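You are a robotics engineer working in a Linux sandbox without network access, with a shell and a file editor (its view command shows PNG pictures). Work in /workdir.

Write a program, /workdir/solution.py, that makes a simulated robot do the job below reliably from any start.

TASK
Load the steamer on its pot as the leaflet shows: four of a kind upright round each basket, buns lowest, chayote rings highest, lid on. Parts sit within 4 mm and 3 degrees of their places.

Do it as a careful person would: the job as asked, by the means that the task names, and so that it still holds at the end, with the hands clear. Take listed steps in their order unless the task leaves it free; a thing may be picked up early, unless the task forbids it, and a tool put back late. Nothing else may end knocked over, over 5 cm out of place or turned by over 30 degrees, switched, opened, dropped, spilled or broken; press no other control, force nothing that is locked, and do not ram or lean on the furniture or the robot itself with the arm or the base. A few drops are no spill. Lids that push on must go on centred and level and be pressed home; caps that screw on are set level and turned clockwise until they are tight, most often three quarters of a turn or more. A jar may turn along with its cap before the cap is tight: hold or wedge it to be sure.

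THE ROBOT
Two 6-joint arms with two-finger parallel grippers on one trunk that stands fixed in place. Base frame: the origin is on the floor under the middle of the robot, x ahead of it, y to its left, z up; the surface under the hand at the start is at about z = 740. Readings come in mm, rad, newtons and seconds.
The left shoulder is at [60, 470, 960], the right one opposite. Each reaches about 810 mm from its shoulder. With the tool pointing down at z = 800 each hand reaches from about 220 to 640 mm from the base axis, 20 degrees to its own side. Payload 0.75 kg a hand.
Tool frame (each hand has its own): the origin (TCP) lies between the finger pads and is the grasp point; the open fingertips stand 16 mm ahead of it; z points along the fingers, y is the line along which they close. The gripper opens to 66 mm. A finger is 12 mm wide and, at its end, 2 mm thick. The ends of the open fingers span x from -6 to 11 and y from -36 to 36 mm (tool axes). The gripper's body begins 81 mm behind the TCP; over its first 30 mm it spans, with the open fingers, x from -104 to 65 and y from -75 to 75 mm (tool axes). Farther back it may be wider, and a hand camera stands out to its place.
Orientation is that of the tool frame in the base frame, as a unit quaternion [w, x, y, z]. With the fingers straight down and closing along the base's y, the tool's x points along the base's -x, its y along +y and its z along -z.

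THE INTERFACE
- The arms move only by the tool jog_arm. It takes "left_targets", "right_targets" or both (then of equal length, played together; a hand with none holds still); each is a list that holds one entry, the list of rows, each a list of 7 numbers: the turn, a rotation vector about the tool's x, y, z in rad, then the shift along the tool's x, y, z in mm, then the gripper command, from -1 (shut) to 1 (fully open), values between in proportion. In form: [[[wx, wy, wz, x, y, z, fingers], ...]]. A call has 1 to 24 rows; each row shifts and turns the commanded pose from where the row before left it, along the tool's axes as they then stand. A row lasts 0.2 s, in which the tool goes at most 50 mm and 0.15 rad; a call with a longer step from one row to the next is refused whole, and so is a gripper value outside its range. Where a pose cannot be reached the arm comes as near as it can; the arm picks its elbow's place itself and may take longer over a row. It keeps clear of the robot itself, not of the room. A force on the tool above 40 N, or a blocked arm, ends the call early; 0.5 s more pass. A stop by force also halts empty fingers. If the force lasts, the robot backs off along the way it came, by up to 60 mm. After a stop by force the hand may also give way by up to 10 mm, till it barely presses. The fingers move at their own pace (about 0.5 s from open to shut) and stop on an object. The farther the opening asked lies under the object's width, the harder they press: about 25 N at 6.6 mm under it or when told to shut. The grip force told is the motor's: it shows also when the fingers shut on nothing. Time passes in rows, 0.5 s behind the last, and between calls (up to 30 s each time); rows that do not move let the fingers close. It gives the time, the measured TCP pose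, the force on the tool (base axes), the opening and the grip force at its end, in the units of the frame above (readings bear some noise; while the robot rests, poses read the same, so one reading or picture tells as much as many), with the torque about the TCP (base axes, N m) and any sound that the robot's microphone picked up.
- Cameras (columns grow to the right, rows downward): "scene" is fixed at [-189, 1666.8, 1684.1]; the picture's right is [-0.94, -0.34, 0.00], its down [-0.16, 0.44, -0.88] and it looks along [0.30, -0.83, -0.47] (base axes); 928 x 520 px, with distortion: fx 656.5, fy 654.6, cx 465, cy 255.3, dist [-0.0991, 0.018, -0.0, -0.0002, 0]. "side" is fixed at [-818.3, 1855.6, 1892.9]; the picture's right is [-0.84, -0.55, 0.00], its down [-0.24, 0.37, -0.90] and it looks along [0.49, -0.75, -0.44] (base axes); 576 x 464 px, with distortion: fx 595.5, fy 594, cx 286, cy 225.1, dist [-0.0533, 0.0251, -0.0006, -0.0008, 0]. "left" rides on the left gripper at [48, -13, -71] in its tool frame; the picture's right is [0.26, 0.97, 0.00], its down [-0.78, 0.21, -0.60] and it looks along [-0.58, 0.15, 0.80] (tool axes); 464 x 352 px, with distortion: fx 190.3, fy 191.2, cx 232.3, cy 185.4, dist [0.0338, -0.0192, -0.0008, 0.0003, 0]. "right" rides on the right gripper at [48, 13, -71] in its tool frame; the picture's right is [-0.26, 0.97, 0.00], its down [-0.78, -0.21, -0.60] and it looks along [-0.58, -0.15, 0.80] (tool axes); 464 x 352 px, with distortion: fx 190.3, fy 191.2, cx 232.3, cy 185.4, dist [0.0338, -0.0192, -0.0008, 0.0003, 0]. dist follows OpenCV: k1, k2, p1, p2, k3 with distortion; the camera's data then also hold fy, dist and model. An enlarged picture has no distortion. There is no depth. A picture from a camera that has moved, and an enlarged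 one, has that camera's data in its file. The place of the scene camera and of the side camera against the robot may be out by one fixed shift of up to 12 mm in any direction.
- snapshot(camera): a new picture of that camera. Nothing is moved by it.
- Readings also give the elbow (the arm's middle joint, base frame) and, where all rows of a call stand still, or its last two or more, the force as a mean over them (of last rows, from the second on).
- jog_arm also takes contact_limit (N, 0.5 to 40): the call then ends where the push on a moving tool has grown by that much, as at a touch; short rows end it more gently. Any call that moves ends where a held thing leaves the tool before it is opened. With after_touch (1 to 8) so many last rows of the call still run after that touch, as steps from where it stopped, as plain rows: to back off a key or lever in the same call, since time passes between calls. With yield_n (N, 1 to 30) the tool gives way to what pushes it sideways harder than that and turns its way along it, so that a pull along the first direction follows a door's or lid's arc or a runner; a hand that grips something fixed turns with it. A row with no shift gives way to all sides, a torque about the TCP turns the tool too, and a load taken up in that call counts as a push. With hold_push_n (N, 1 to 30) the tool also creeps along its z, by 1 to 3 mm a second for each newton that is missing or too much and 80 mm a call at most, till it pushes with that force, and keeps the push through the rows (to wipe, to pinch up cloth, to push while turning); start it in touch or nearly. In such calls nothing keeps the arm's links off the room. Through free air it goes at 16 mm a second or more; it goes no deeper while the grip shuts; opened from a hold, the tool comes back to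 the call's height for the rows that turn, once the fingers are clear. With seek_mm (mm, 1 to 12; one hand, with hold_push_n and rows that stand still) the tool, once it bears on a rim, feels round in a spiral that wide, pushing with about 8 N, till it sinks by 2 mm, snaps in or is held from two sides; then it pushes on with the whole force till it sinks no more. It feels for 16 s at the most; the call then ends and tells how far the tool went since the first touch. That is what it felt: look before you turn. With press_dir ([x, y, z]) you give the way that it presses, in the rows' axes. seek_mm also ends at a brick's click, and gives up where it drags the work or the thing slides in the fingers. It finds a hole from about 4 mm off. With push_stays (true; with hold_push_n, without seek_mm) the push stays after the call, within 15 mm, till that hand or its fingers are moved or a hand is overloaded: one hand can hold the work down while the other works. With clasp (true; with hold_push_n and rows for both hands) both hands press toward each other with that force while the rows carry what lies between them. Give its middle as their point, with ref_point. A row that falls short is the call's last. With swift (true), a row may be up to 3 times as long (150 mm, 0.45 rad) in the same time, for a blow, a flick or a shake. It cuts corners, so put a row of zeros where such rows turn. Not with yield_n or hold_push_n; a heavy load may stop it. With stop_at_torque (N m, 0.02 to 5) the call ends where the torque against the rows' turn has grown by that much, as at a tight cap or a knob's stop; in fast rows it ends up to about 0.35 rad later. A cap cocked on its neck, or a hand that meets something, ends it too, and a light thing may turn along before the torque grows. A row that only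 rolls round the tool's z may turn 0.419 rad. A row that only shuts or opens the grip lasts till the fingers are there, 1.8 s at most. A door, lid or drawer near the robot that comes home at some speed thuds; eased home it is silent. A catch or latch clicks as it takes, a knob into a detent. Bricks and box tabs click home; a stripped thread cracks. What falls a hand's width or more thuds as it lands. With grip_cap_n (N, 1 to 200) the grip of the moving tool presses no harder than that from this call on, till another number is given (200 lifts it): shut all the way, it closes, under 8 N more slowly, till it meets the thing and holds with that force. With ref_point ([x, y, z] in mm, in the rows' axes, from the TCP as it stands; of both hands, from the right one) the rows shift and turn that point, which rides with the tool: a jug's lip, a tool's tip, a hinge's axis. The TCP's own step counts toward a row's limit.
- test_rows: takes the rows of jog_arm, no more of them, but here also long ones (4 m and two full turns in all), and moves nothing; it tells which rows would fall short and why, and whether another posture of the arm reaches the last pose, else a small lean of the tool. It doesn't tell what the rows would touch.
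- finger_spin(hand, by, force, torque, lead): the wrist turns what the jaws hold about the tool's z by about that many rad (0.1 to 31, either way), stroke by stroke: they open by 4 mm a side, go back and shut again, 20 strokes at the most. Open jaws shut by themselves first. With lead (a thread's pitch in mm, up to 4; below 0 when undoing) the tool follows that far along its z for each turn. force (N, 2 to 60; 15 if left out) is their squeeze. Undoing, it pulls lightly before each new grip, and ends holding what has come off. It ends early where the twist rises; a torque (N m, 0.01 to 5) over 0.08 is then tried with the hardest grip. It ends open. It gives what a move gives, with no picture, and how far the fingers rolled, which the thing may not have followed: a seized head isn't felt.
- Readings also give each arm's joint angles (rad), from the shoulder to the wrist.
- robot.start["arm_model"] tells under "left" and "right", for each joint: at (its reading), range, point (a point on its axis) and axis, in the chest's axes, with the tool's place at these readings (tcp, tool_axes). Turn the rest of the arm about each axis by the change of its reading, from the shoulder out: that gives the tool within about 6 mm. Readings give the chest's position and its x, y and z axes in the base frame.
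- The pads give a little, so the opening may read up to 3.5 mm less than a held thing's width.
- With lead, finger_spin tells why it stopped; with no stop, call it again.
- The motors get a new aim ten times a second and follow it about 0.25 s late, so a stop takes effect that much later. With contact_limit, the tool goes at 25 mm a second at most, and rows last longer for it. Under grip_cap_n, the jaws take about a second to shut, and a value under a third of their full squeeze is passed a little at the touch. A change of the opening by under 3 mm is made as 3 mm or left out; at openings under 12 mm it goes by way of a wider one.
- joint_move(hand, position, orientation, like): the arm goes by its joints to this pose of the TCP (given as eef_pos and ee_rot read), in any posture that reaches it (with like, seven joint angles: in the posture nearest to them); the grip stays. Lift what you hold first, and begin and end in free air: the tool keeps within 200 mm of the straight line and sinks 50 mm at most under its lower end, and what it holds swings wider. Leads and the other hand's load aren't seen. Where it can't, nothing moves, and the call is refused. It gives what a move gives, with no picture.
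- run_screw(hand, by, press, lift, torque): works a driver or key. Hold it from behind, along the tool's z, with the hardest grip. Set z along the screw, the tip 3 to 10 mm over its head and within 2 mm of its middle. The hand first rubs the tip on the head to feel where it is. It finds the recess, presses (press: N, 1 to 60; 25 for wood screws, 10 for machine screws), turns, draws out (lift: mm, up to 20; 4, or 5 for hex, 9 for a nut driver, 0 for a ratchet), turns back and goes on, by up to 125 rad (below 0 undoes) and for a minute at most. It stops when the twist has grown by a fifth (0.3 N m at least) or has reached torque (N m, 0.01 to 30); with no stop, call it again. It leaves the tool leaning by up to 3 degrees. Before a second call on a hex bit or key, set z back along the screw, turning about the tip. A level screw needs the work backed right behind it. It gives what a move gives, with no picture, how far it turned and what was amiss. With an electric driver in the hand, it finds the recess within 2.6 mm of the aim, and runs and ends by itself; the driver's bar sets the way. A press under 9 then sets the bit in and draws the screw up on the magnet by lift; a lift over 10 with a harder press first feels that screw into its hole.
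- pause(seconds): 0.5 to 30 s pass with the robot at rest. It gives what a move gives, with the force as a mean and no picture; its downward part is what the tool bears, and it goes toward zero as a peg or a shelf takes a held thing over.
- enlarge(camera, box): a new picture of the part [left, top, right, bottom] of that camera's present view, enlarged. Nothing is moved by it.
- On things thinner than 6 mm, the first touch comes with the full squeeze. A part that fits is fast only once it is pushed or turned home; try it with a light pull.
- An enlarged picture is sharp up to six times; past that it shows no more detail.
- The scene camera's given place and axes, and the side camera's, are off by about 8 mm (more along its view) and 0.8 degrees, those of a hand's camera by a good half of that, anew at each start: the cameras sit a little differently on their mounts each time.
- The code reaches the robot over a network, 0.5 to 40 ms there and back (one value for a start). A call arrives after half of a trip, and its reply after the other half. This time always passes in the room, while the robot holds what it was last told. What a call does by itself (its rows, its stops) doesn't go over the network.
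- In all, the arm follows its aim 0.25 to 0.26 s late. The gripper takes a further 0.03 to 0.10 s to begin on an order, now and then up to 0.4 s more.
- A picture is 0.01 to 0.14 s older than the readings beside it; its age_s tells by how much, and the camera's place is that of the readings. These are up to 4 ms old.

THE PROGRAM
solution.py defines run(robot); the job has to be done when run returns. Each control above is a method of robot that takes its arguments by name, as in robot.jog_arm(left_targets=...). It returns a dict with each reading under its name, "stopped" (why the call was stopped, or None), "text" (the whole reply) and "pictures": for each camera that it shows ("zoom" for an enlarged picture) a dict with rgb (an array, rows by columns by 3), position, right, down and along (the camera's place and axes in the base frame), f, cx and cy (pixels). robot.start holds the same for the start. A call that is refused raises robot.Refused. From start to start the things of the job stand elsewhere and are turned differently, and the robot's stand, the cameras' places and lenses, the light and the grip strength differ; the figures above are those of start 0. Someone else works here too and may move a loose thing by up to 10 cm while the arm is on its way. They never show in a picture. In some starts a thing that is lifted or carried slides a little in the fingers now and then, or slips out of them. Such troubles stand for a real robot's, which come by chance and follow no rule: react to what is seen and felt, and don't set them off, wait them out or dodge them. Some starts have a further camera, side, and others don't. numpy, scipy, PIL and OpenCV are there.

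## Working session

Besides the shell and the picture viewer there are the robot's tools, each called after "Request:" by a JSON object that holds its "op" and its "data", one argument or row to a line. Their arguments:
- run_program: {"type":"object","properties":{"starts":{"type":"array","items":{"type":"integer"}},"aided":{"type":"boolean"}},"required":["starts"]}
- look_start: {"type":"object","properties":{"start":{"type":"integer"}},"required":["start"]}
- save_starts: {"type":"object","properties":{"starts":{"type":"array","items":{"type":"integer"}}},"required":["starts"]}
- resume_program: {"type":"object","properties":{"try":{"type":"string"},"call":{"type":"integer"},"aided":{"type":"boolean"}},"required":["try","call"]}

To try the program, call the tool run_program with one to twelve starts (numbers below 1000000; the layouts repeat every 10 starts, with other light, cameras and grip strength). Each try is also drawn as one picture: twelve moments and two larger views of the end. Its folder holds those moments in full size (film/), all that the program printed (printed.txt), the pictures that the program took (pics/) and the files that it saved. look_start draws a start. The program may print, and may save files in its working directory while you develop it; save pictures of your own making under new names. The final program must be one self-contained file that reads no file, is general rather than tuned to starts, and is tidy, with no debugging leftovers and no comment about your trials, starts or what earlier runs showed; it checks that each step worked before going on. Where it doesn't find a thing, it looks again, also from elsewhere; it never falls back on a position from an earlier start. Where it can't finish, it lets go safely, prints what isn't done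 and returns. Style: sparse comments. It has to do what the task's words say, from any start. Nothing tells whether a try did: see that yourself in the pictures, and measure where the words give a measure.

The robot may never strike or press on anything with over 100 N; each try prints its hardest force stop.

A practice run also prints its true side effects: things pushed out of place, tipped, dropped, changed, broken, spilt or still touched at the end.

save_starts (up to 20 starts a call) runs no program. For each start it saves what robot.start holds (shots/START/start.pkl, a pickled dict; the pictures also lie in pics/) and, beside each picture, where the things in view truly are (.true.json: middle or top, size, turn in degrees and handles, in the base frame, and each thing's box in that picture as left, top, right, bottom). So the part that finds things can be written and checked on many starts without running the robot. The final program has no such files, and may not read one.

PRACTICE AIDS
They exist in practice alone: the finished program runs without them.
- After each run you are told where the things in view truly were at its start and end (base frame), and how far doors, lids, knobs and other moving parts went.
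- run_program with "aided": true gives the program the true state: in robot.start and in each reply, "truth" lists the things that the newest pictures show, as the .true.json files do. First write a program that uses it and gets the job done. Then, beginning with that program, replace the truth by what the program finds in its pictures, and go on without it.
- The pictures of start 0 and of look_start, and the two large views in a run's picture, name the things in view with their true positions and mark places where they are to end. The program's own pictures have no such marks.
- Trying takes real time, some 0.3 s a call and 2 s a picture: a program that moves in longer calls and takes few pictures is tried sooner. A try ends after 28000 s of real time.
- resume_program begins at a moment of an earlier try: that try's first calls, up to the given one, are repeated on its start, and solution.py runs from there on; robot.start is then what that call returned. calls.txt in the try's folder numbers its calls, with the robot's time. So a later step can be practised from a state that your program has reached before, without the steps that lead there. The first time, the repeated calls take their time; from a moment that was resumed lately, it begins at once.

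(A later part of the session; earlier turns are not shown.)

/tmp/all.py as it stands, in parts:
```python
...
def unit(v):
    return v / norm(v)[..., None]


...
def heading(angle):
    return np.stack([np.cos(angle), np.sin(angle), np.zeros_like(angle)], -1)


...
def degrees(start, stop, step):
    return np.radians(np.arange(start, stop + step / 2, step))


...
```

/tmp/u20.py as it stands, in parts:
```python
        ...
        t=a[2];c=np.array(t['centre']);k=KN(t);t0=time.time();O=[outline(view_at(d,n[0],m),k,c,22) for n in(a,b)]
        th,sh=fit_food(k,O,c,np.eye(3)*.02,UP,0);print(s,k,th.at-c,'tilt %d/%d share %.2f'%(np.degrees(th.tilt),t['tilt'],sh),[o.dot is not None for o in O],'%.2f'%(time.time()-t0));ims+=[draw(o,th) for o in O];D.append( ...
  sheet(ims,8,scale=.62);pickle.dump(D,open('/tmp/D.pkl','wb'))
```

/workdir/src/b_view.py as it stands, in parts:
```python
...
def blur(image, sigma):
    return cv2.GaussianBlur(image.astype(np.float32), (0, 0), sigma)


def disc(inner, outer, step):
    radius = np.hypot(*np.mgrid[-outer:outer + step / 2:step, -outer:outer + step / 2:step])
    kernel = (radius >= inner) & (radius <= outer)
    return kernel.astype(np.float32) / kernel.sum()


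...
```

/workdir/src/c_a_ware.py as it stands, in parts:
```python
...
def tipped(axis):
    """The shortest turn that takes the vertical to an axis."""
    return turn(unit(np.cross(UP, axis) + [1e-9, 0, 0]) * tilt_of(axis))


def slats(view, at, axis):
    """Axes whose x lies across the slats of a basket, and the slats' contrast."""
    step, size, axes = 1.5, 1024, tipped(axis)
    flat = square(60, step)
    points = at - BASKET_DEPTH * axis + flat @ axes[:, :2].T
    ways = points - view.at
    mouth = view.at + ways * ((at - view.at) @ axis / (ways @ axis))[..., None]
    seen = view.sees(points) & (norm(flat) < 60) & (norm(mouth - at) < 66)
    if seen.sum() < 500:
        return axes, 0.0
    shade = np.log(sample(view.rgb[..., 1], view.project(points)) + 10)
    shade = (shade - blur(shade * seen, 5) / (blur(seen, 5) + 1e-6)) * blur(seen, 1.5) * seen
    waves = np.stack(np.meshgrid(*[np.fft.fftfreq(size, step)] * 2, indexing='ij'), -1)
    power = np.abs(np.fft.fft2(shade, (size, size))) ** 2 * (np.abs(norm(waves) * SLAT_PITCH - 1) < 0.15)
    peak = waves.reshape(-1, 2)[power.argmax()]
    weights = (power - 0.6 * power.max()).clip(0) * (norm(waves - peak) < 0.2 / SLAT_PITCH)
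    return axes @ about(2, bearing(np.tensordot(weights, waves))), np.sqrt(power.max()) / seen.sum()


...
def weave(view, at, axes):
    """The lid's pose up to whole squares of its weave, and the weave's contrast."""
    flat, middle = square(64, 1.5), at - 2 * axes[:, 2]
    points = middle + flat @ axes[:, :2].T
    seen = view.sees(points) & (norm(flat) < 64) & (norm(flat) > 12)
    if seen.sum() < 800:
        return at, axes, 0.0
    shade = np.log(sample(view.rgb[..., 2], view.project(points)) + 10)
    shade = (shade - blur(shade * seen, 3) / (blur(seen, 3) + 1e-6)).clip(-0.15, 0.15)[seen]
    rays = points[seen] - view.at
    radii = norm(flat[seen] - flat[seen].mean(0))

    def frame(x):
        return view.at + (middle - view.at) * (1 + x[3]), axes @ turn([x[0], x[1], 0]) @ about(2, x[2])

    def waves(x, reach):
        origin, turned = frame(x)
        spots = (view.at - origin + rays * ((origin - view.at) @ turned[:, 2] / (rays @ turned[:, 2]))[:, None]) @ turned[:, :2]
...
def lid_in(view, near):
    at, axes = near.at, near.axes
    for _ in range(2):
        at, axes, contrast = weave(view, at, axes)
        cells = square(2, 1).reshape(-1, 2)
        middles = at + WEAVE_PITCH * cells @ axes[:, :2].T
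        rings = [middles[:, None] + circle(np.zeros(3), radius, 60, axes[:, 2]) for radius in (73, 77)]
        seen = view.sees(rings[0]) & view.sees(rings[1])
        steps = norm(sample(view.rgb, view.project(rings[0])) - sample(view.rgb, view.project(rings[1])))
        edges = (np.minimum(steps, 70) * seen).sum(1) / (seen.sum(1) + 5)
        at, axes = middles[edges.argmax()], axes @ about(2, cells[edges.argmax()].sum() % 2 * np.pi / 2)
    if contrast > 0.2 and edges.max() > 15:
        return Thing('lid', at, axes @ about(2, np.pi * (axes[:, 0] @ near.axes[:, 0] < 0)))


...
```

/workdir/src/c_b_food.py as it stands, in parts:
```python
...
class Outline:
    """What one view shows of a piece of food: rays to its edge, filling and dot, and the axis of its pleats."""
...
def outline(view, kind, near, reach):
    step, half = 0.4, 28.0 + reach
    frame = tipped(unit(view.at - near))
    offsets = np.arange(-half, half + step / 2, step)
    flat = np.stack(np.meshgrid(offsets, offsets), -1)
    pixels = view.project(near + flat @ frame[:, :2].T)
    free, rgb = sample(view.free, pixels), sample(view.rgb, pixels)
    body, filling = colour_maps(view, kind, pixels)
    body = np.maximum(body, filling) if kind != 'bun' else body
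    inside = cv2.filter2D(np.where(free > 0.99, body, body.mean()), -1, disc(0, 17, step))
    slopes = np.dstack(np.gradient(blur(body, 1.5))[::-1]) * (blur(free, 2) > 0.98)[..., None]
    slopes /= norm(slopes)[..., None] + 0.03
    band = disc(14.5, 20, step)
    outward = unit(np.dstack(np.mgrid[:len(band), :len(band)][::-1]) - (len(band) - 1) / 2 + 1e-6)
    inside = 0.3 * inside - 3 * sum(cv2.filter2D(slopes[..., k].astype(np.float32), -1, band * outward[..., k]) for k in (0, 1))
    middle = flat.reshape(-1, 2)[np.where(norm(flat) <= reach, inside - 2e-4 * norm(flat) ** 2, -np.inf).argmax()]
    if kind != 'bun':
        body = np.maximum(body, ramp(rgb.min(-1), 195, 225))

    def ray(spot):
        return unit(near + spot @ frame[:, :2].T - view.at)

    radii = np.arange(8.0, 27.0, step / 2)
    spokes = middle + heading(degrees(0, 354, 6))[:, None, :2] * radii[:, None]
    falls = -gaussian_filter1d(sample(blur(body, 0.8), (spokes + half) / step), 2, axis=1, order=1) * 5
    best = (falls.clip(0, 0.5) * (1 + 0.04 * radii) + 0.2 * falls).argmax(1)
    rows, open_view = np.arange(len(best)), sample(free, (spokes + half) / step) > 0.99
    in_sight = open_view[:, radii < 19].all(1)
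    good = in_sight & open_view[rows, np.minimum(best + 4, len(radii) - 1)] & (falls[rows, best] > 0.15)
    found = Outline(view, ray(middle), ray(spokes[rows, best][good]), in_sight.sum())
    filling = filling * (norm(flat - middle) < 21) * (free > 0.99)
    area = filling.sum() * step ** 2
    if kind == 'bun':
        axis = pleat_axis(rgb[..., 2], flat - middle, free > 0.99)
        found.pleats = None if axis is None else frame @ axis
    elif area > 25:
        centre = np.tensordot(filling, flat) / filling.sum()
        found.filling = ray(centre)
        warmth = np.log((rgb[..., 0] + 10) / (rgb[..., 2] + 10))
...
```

View /workdir/v/a.png

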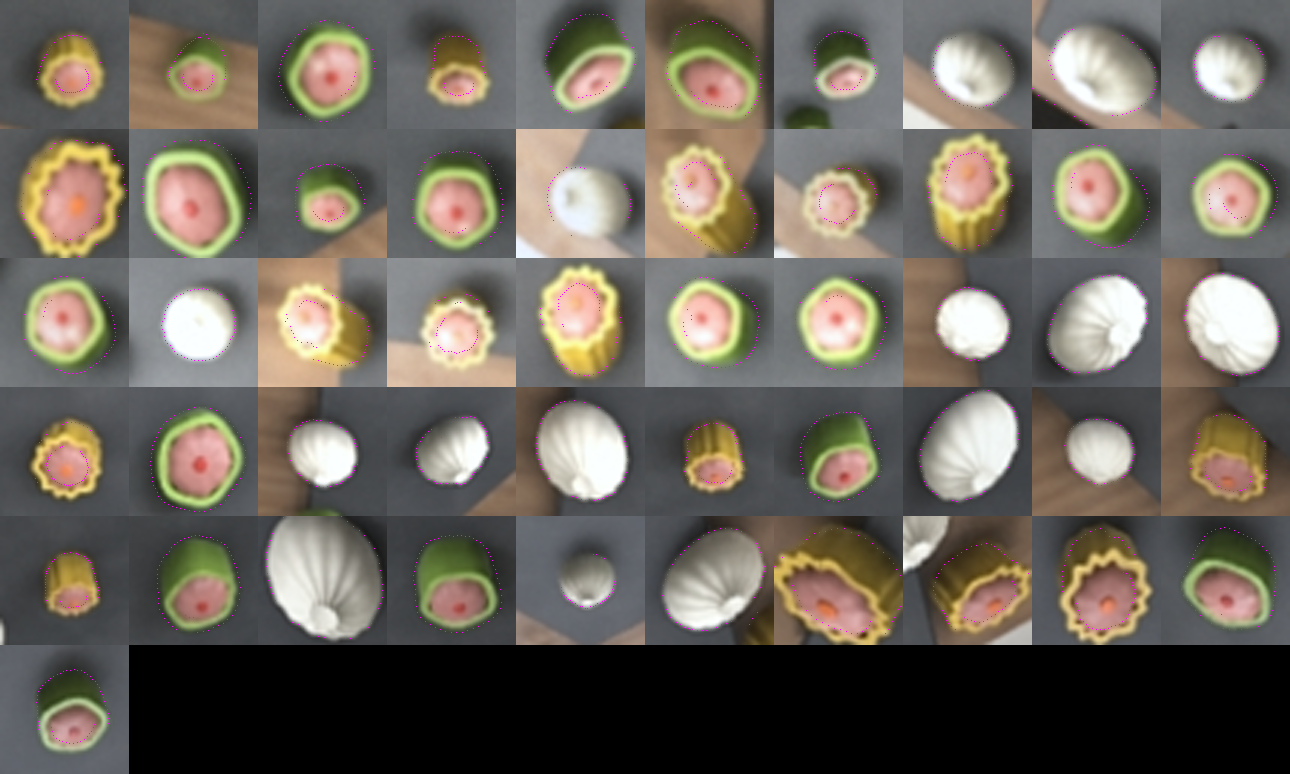

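```bash
cd /workdir; python3 - <<'E'
s=open('src/c_b_food.py').read()
s=s.replace('''    body = np.maximum(body, filling) if kind != 'bun' else body
''','''    if kind != 'bun':
        body = cv2.morphologyEx(np.maximum(body, filling), cv2.MORPH_CLOSE, np.uint8(disc(0, 3.2, step) > 0))
''')
s=s.replace('''    found = Outline(view, ray(middle), ray(spokes[rows, best][good]), in_sight.sum())
''','''    bleed = (0.4 if kind == 'bun' else 0.8) * (near - view.at) @ view.axes[:, 2] / view.focal[0]
    found = Outline(view, ray(middle), ray((spokes[rows, best] - bleed * ways)[good]), in_sight.sum())
''').replace('''    radii = np.arange(8.0, 27.0, step / 2)
    spokes = middle + heading(degrees(0, 354, 6))[:, None, :2] * radii[:, None]
''','''    radii, ways = np.arange(8.0, 27.0, step / 2), heading(degrees(0, 354, 6))[:, :2]
    spokes = middle + ways[:, None] * radii[:, None]
''')
open('src/c_b_food.py','w').write(s)
s=open('src/c_a_ware.py').read()
s=s.replace('''    shade = (shade - blur(shade * seen, 3) / (blur(seen, 3) + 1e-6)).clip(-0.15, 0.15)[seen]
''','''    shade = (blur_within(shade, seen, 1.2) - blur_within(shade, seen, 2.5)).clip(-0.1, 0.1)[seen]
''').replace("(shade - blur(shade * seen, 5) / (blur(seen, 5) + 1e-6))","(shade - blur_within(shade, seen, 5))")
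open('src/c_a_ware.py','w').write(s)
s=open('src/b_view.py').read()
s=s.replace('''def disc(''','''def blur_within(image, mask, sigma):
    return blur(image * mask, sigma) / (blur(mask, sigma) + 1e-6)


def disc(''')
open('src/b_view.py','w').write(s)
E
python3 /tmp/u29.py; python3 /tmp/u28.py | grep -v '^[0-9]* \[' | cut -c1-220; sed -i 's/th,sh=fit_food(k,O,c,np.eye(3)\*.02,UP,0)/th,sh=fit_food(O,Thing(k,c,np.eye(3)),np.eye(3)*.02,0)/' /tmp/u20.py; python3 /tmp/u20.py | cut -c1-60 | paste - -
```

```text
[0.41, 0.41, 0.09, 0.08, 0.13, 0.13, 1.0, 0.27, 0.32, 0.16, 0.16, 0.07, 0.08, 1.0, 0.33, 0.34, 0.1, 0.16, 0.16, 0.16, 0.16, 0.14, 1.0, 0.38, 0.38, 0.11, 0.13, 1.0, 0.37, 0.37, 0.13, 0.15, 0.16, 0.16, 0.17, 0.17, 1.0, 0.38, 0.38, 0.15, 0.12, 0.07, 0.11, 1.0, 0.33, 0.36, 0.36, 0.4, 0.32, 0.36]
[0.07, 0.1, 0.17, 0.2, 1.0, 0.36, 0.39, 0.13, 0.12, 1.0, 0.12, 0.15, 0.0, 0.12, 0.14, 0.18, 0.19, 0.0, 0.27, 0.39, 1.0, 0.14, 0.09, 0.0, 0.35, 0.33, 0.41, 0.39, 0.38, 0.39]
0 px 1.4517260956297875 bias/px 0.052422190512631354 0.25028096591008653
1 px 1.4614185238750057 bias/px -1.6452382091562057 1.471652245976688
2 px 1.496276078538303 bias/px 0.29291629682332426 0.7562557342038655
4 (array([528.93, 535.39, 778.7 ]), array([-0.82, -0.05, 57.29]), np.float64(-3.0)) 0.18
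4 (array([529.4 , 535.27, 779.4 ]), array([-0.36, -0.13, 57.3 ]), np.float64(-2.6)) 0.15
4 (array([530.41, 535.82, 779.91]), array([-0.48, -0.24, 57.3 ]), np.float64(-2.7)) 0.16
4 56 0.1  d2/0.89/0
4 58 0.5  b7/1.00/-35 d5/1.00/33 c0/0.73/2 c1/0.81/1 d4/0.68/5 c11/0.57/54 b3/0.67/10 b85/0.42/17! c2/0.94/50
4 60 0.2  c2/0.90/0 c2/0.70/26 c2/0.67/15 d5/0.40/46
4 63 0.5  c1/0.60/2 b80/0.22/47! d1/1.00/2 c1/0.73/1 c1/0.97/4 d8/0.55/48 b3/0.86/13 b4/0.67/12 b4/0.83/12 c7/1.00/5 c4/0.60/8 c6/0.48/63
4 65 0.4  c1/0.88/0 d5/0.67/13 d4/0.97/5 c2/0.70/5 c3/0.62/6 b1/0.73/12 b3/0.55/9 c1/0.78/6 b65/0.26/61!
4 69 0.4  d4/0.98/43 b121/0.42/91! c2/0.75/3 d4/0.97/4 d4/0.57/46 c2/0.65/3 b2/1.00/127 d2/0.87/53 c1/0.97/34
9 (array([626.16, 460.84, 774.35]), array([ 2.64,  6.13, 56.91]), np.float64(-54.7)) 0.15
9 (array([626.78, 460.24, 774.15]), array([ 3.35,  3.9 , 57.07]), np.float64(-54.6)) 0.11
9 (array([626.33, 460.44, 774.99]), array([ 3.16,  4.24, 57.06]), np.float64(-54.6)) 0.12
9 57 0.2  d1/1.00/0 c8/1.00/135 b173/0.33/78! c1/0.92/4 b265/0.17/18!
9 60 0.5  d3/1.00/64 c3/0.73/-1 b3/1.00/122 b1/1.00/1 d4/0.53/46 d4/0.98/4 c1/0.92/1 b1/1.00/3 d3/1.00/63 c3/0.72/-1 d4/0.87/24
9 62 0.4  b4/1.00/13 c1/0.95/2 d6/0.55/43 b2/1.00/2 b3/0.90/1 b154/0.56/95! c2/0.72/4 d2/0.97/3
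9 64 0.4  b3/1.00/88 b1/1.00/0 d5/0.67/39 c1/0.93/1 b2/1.00/0 d2/0.75/6 b127/0.23/101! c2/0.70/5 b78/0.18/41! c2/0.75/4
9 66 0.2  c2/0.97/3 d8/0.84/11 b2/1.00/2 c0/0.83/4
9 69 0.4  c2/0.95/1 c1/1.00/2 d6/0.85/2 d6/0.52/17 b3/0.97/6 c3/0.97/3 d4/0.47/5 b3/0.55/12 c1/0.97/2
0 12 [74. 77. 79.];1 12 [65. 67. 70.];2 12 [53. 62. 67.];3 12 [68. 72. 82.];4 12 [67. 71. 71.];5 12 [59. 66. 83.];6 12 [64. 73. 83.];7 12 [85. 85. 86.];8 12 [55. 68. 69.];9 12 [63. 65. 78.];
4 bun [  1.27 -11.19  -0.43] tilt 4/0 share 0.90 [False, Fal	4 bun [-0.25 -9.54 -0.76] tilt 3/0 share 1.00 [False, False]
4 bun [  1.22 -10.61  -0.66] tilt 3/0 share 0.93 [False, Fal	4 bun [ 0.28 -9.23  1.63] tilt 125/131 share 1.00 [False, Fa
4 dumpling [ 0.28 -9.78 -0.61] tilt 2/0 share 0.95 [True, Tr	4 dumpling [  1.33 -10.88   1.91] tilt 2/0 share 0.92 [True,
4 dumpling [ 1.8  -9.21  2.55] tilt 98/89 share 0.95 [False,	4 dumpling [  1.63 -10.65  -0.74] tilt 3/0 share 0.78 [True,
4 chayote [  1.42 -10.59  -0.4 ] tilt 1/0 share 1.00 [True, 	4 chayote [ 1.64 -9.97  0.89] tilt 0/0 share 1.00 [True, Tru
4 chayote [  0.93 -10.08   1.23] tilt 3/0 share 0.83 [True, 	4 chayote [  1.28 -11.16   0.63] tilt 1/0 share 1.00 [True, 
9 bun [13.88  5.44  1.2 ] tilt 44/48 share 0.68 [False, Fals	9 bun [12.86  5.98  1.57] tilt 5/0 share 0.99 [False, False]
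9 bun [11.42  7.72 -0.94] tilt 6/0 share 0.84 [False, False]	9 bun [12.81  6.98  0.61] tilt 1/0 share 0.93 [False, False]
9 dumpling [11.28  9.45  0.42] tilt 0/0 share 1.00 [True, Tr	9 dumpling [13.18  8.18  1.93] tilt 88/89 share 0.95 [False,
9 dumpling [13.09  7.39  2.82] tilt 0/0 share 0.99 [True, Tr	9 dumpling [12.68  8.19  1.89] tilt 0/0 share 0.98 [True, Tr
9 chayote [10.9   8.55  0.59] tilt 24/24 share 1.00 [True, T	9 chayote [10.76  7.54  0.09] tilt 0/0 share 1.00 [True, Tru
9 chayote [12.3   7.26  0.73] tilt 0/0 share 1.00 [True, Tru	9 chayote [13.35  7.47  1.75] tilt 1/0 share 1.00 [True, Tru
```

```bash
cd /workdir; python3 - <<'E'
s=open('src/c_b_food.py').read()
s=s.replace('''        body = cv2.morphologyEx(np.maximum(body, filling), cv2.MORPH_CLOSE, np.uint8(disc(0, 3.2, step) > 0))
''','''        body = np.maximum(body, cv2.dilate(filling, np.uint8(disc(0, step * round(1 + 5 * grain), step) > 0)))
        body = cv2.morphologyEx(body, cv2.MORPH_CLOSE, np.uint8(disc(0, 3.2, step) > 0))
''').replace('''    frame = tipped(unit(view.at - near))
''','''    frame, grain = tipped(unit(view.at - near)), (near - view.at) @ view.axes[:, 2] / view.focal[0]
''').replace("* (near - view.at) @ view.axes[:, 2] / view.focal[0]\n    found","* grain\n    found")
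s=s.replace("step * round(1 + 5 * grain)","step * round(1 + 5 * np.clip(grain, 0, 2))")
open('src/c_b_food.py','w').write(s)
E
sed -i 's/contrast > 0.2 and/contrast > 0.25 and/' src/c_a_ware.py
python3 /tmp/u29.py | tail -3; python3 /tmp/u28.py | grep -v '^[0-9]* [\[(]' | cut -c1-220
```

```text
0 px 1.4517260956297875 bias/px 0.052422190512631354 0.25028096591008653
1 px 1.4614185238750057 bias/px -1.161550388379272 0.881107590413999
2 px 1.496276078538303 bias/px 0.38668813373660066 0.8005008755526669
4 56 0.1  d2/0.89/0
4 58 0.4  b7/1.00/-35 d5/1.00/33 c1/0.67/3 c1/0.81/1 d4/0.72/5 c7/0.68/70 b3/0.67/10 b85/0.42/17! c2/0.94/50
4 60 0.3  c2/0.90/1 c3/0.78/12 c5/0.82/35 d9/0.42/10
4 63 0.6  c2/0.80/7 b80/0.22/47! d1/1.00/2 c1/0.73/1 c1/0.97/4 d8/0.79/48 b3/0.86/13 b4/0.67/12 b4/0.83/12 c7/1.00/5 c5/0.62/11 c4/0.60/8
4 65 0.4  c1/0.88/0 d2/0.70/31 d4/0.95/5 c1/0.72/5 c3/0.60/7 b1/0.73/12 b3/0.55/9 c1/0.78/6 b65/0.26/61!
4 69 0.4  d4/0.98/43 b121/0.42/91! c2/0.85/2 d4/0.97/4 d4/0.67/46 c3/0.62/9 b2/1.00/127 d2/0.87/53 c1/0.97/34
9 57 0.3  d1/1.00/0 c8/1.00/135 b173/0.33/78! c1/0.92/4 b265/0.17/18!
9 60 0.6  d3/1.00/64 c1/0.82/-17 b3/1.00/122 b1/1.00/1 d7/0.78/52 d4/0.95/4 c1/0.92/1 b1/1.00/3 d3/1.00/63 c2/0.77/-17 d4/0.87/24
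9 62 0.4  b4/1.00/13 c1/0.95/2 d10/0.75/7 b2/1.00/2 b3/0.90/1 b154/0.56/95! c2/0.72/4 d2/0.97/3
9 64 0.5  b3/1.00/88 b1/1.00/0 d10/0.80/5 c1/0.93/1 b2/1.00/0 d1/0.72/4 b127/0.23/101! c2/0.70/5 b78/0.18/41! c2/0.75/4
9 66 0.3  c2/0.97/3 d9/0.88/10 b2/1.00/2 c0/0.83/4
9 69 0.5  c2/0.95/2 c1/1.00/2 d6/0.80/1 d1/0.68/11 b3/0.97/6 c3/0.97/3 d4/0.38/5 b3/0.55/12 c1/0.97/2
0 12 [74. 77. 79.];1 12 [65. 67. 70.];2 12 [53. 62. 67.];3 12 [68. 72. 82.];4 12 [67. 71. 71.];5 12 [59. 66. 83.];6 12 [64. 73. 83.];7 12 [85. 85. 86.];8 12 [55. 68. 69.];9 12 [63. 65. 78.];
```

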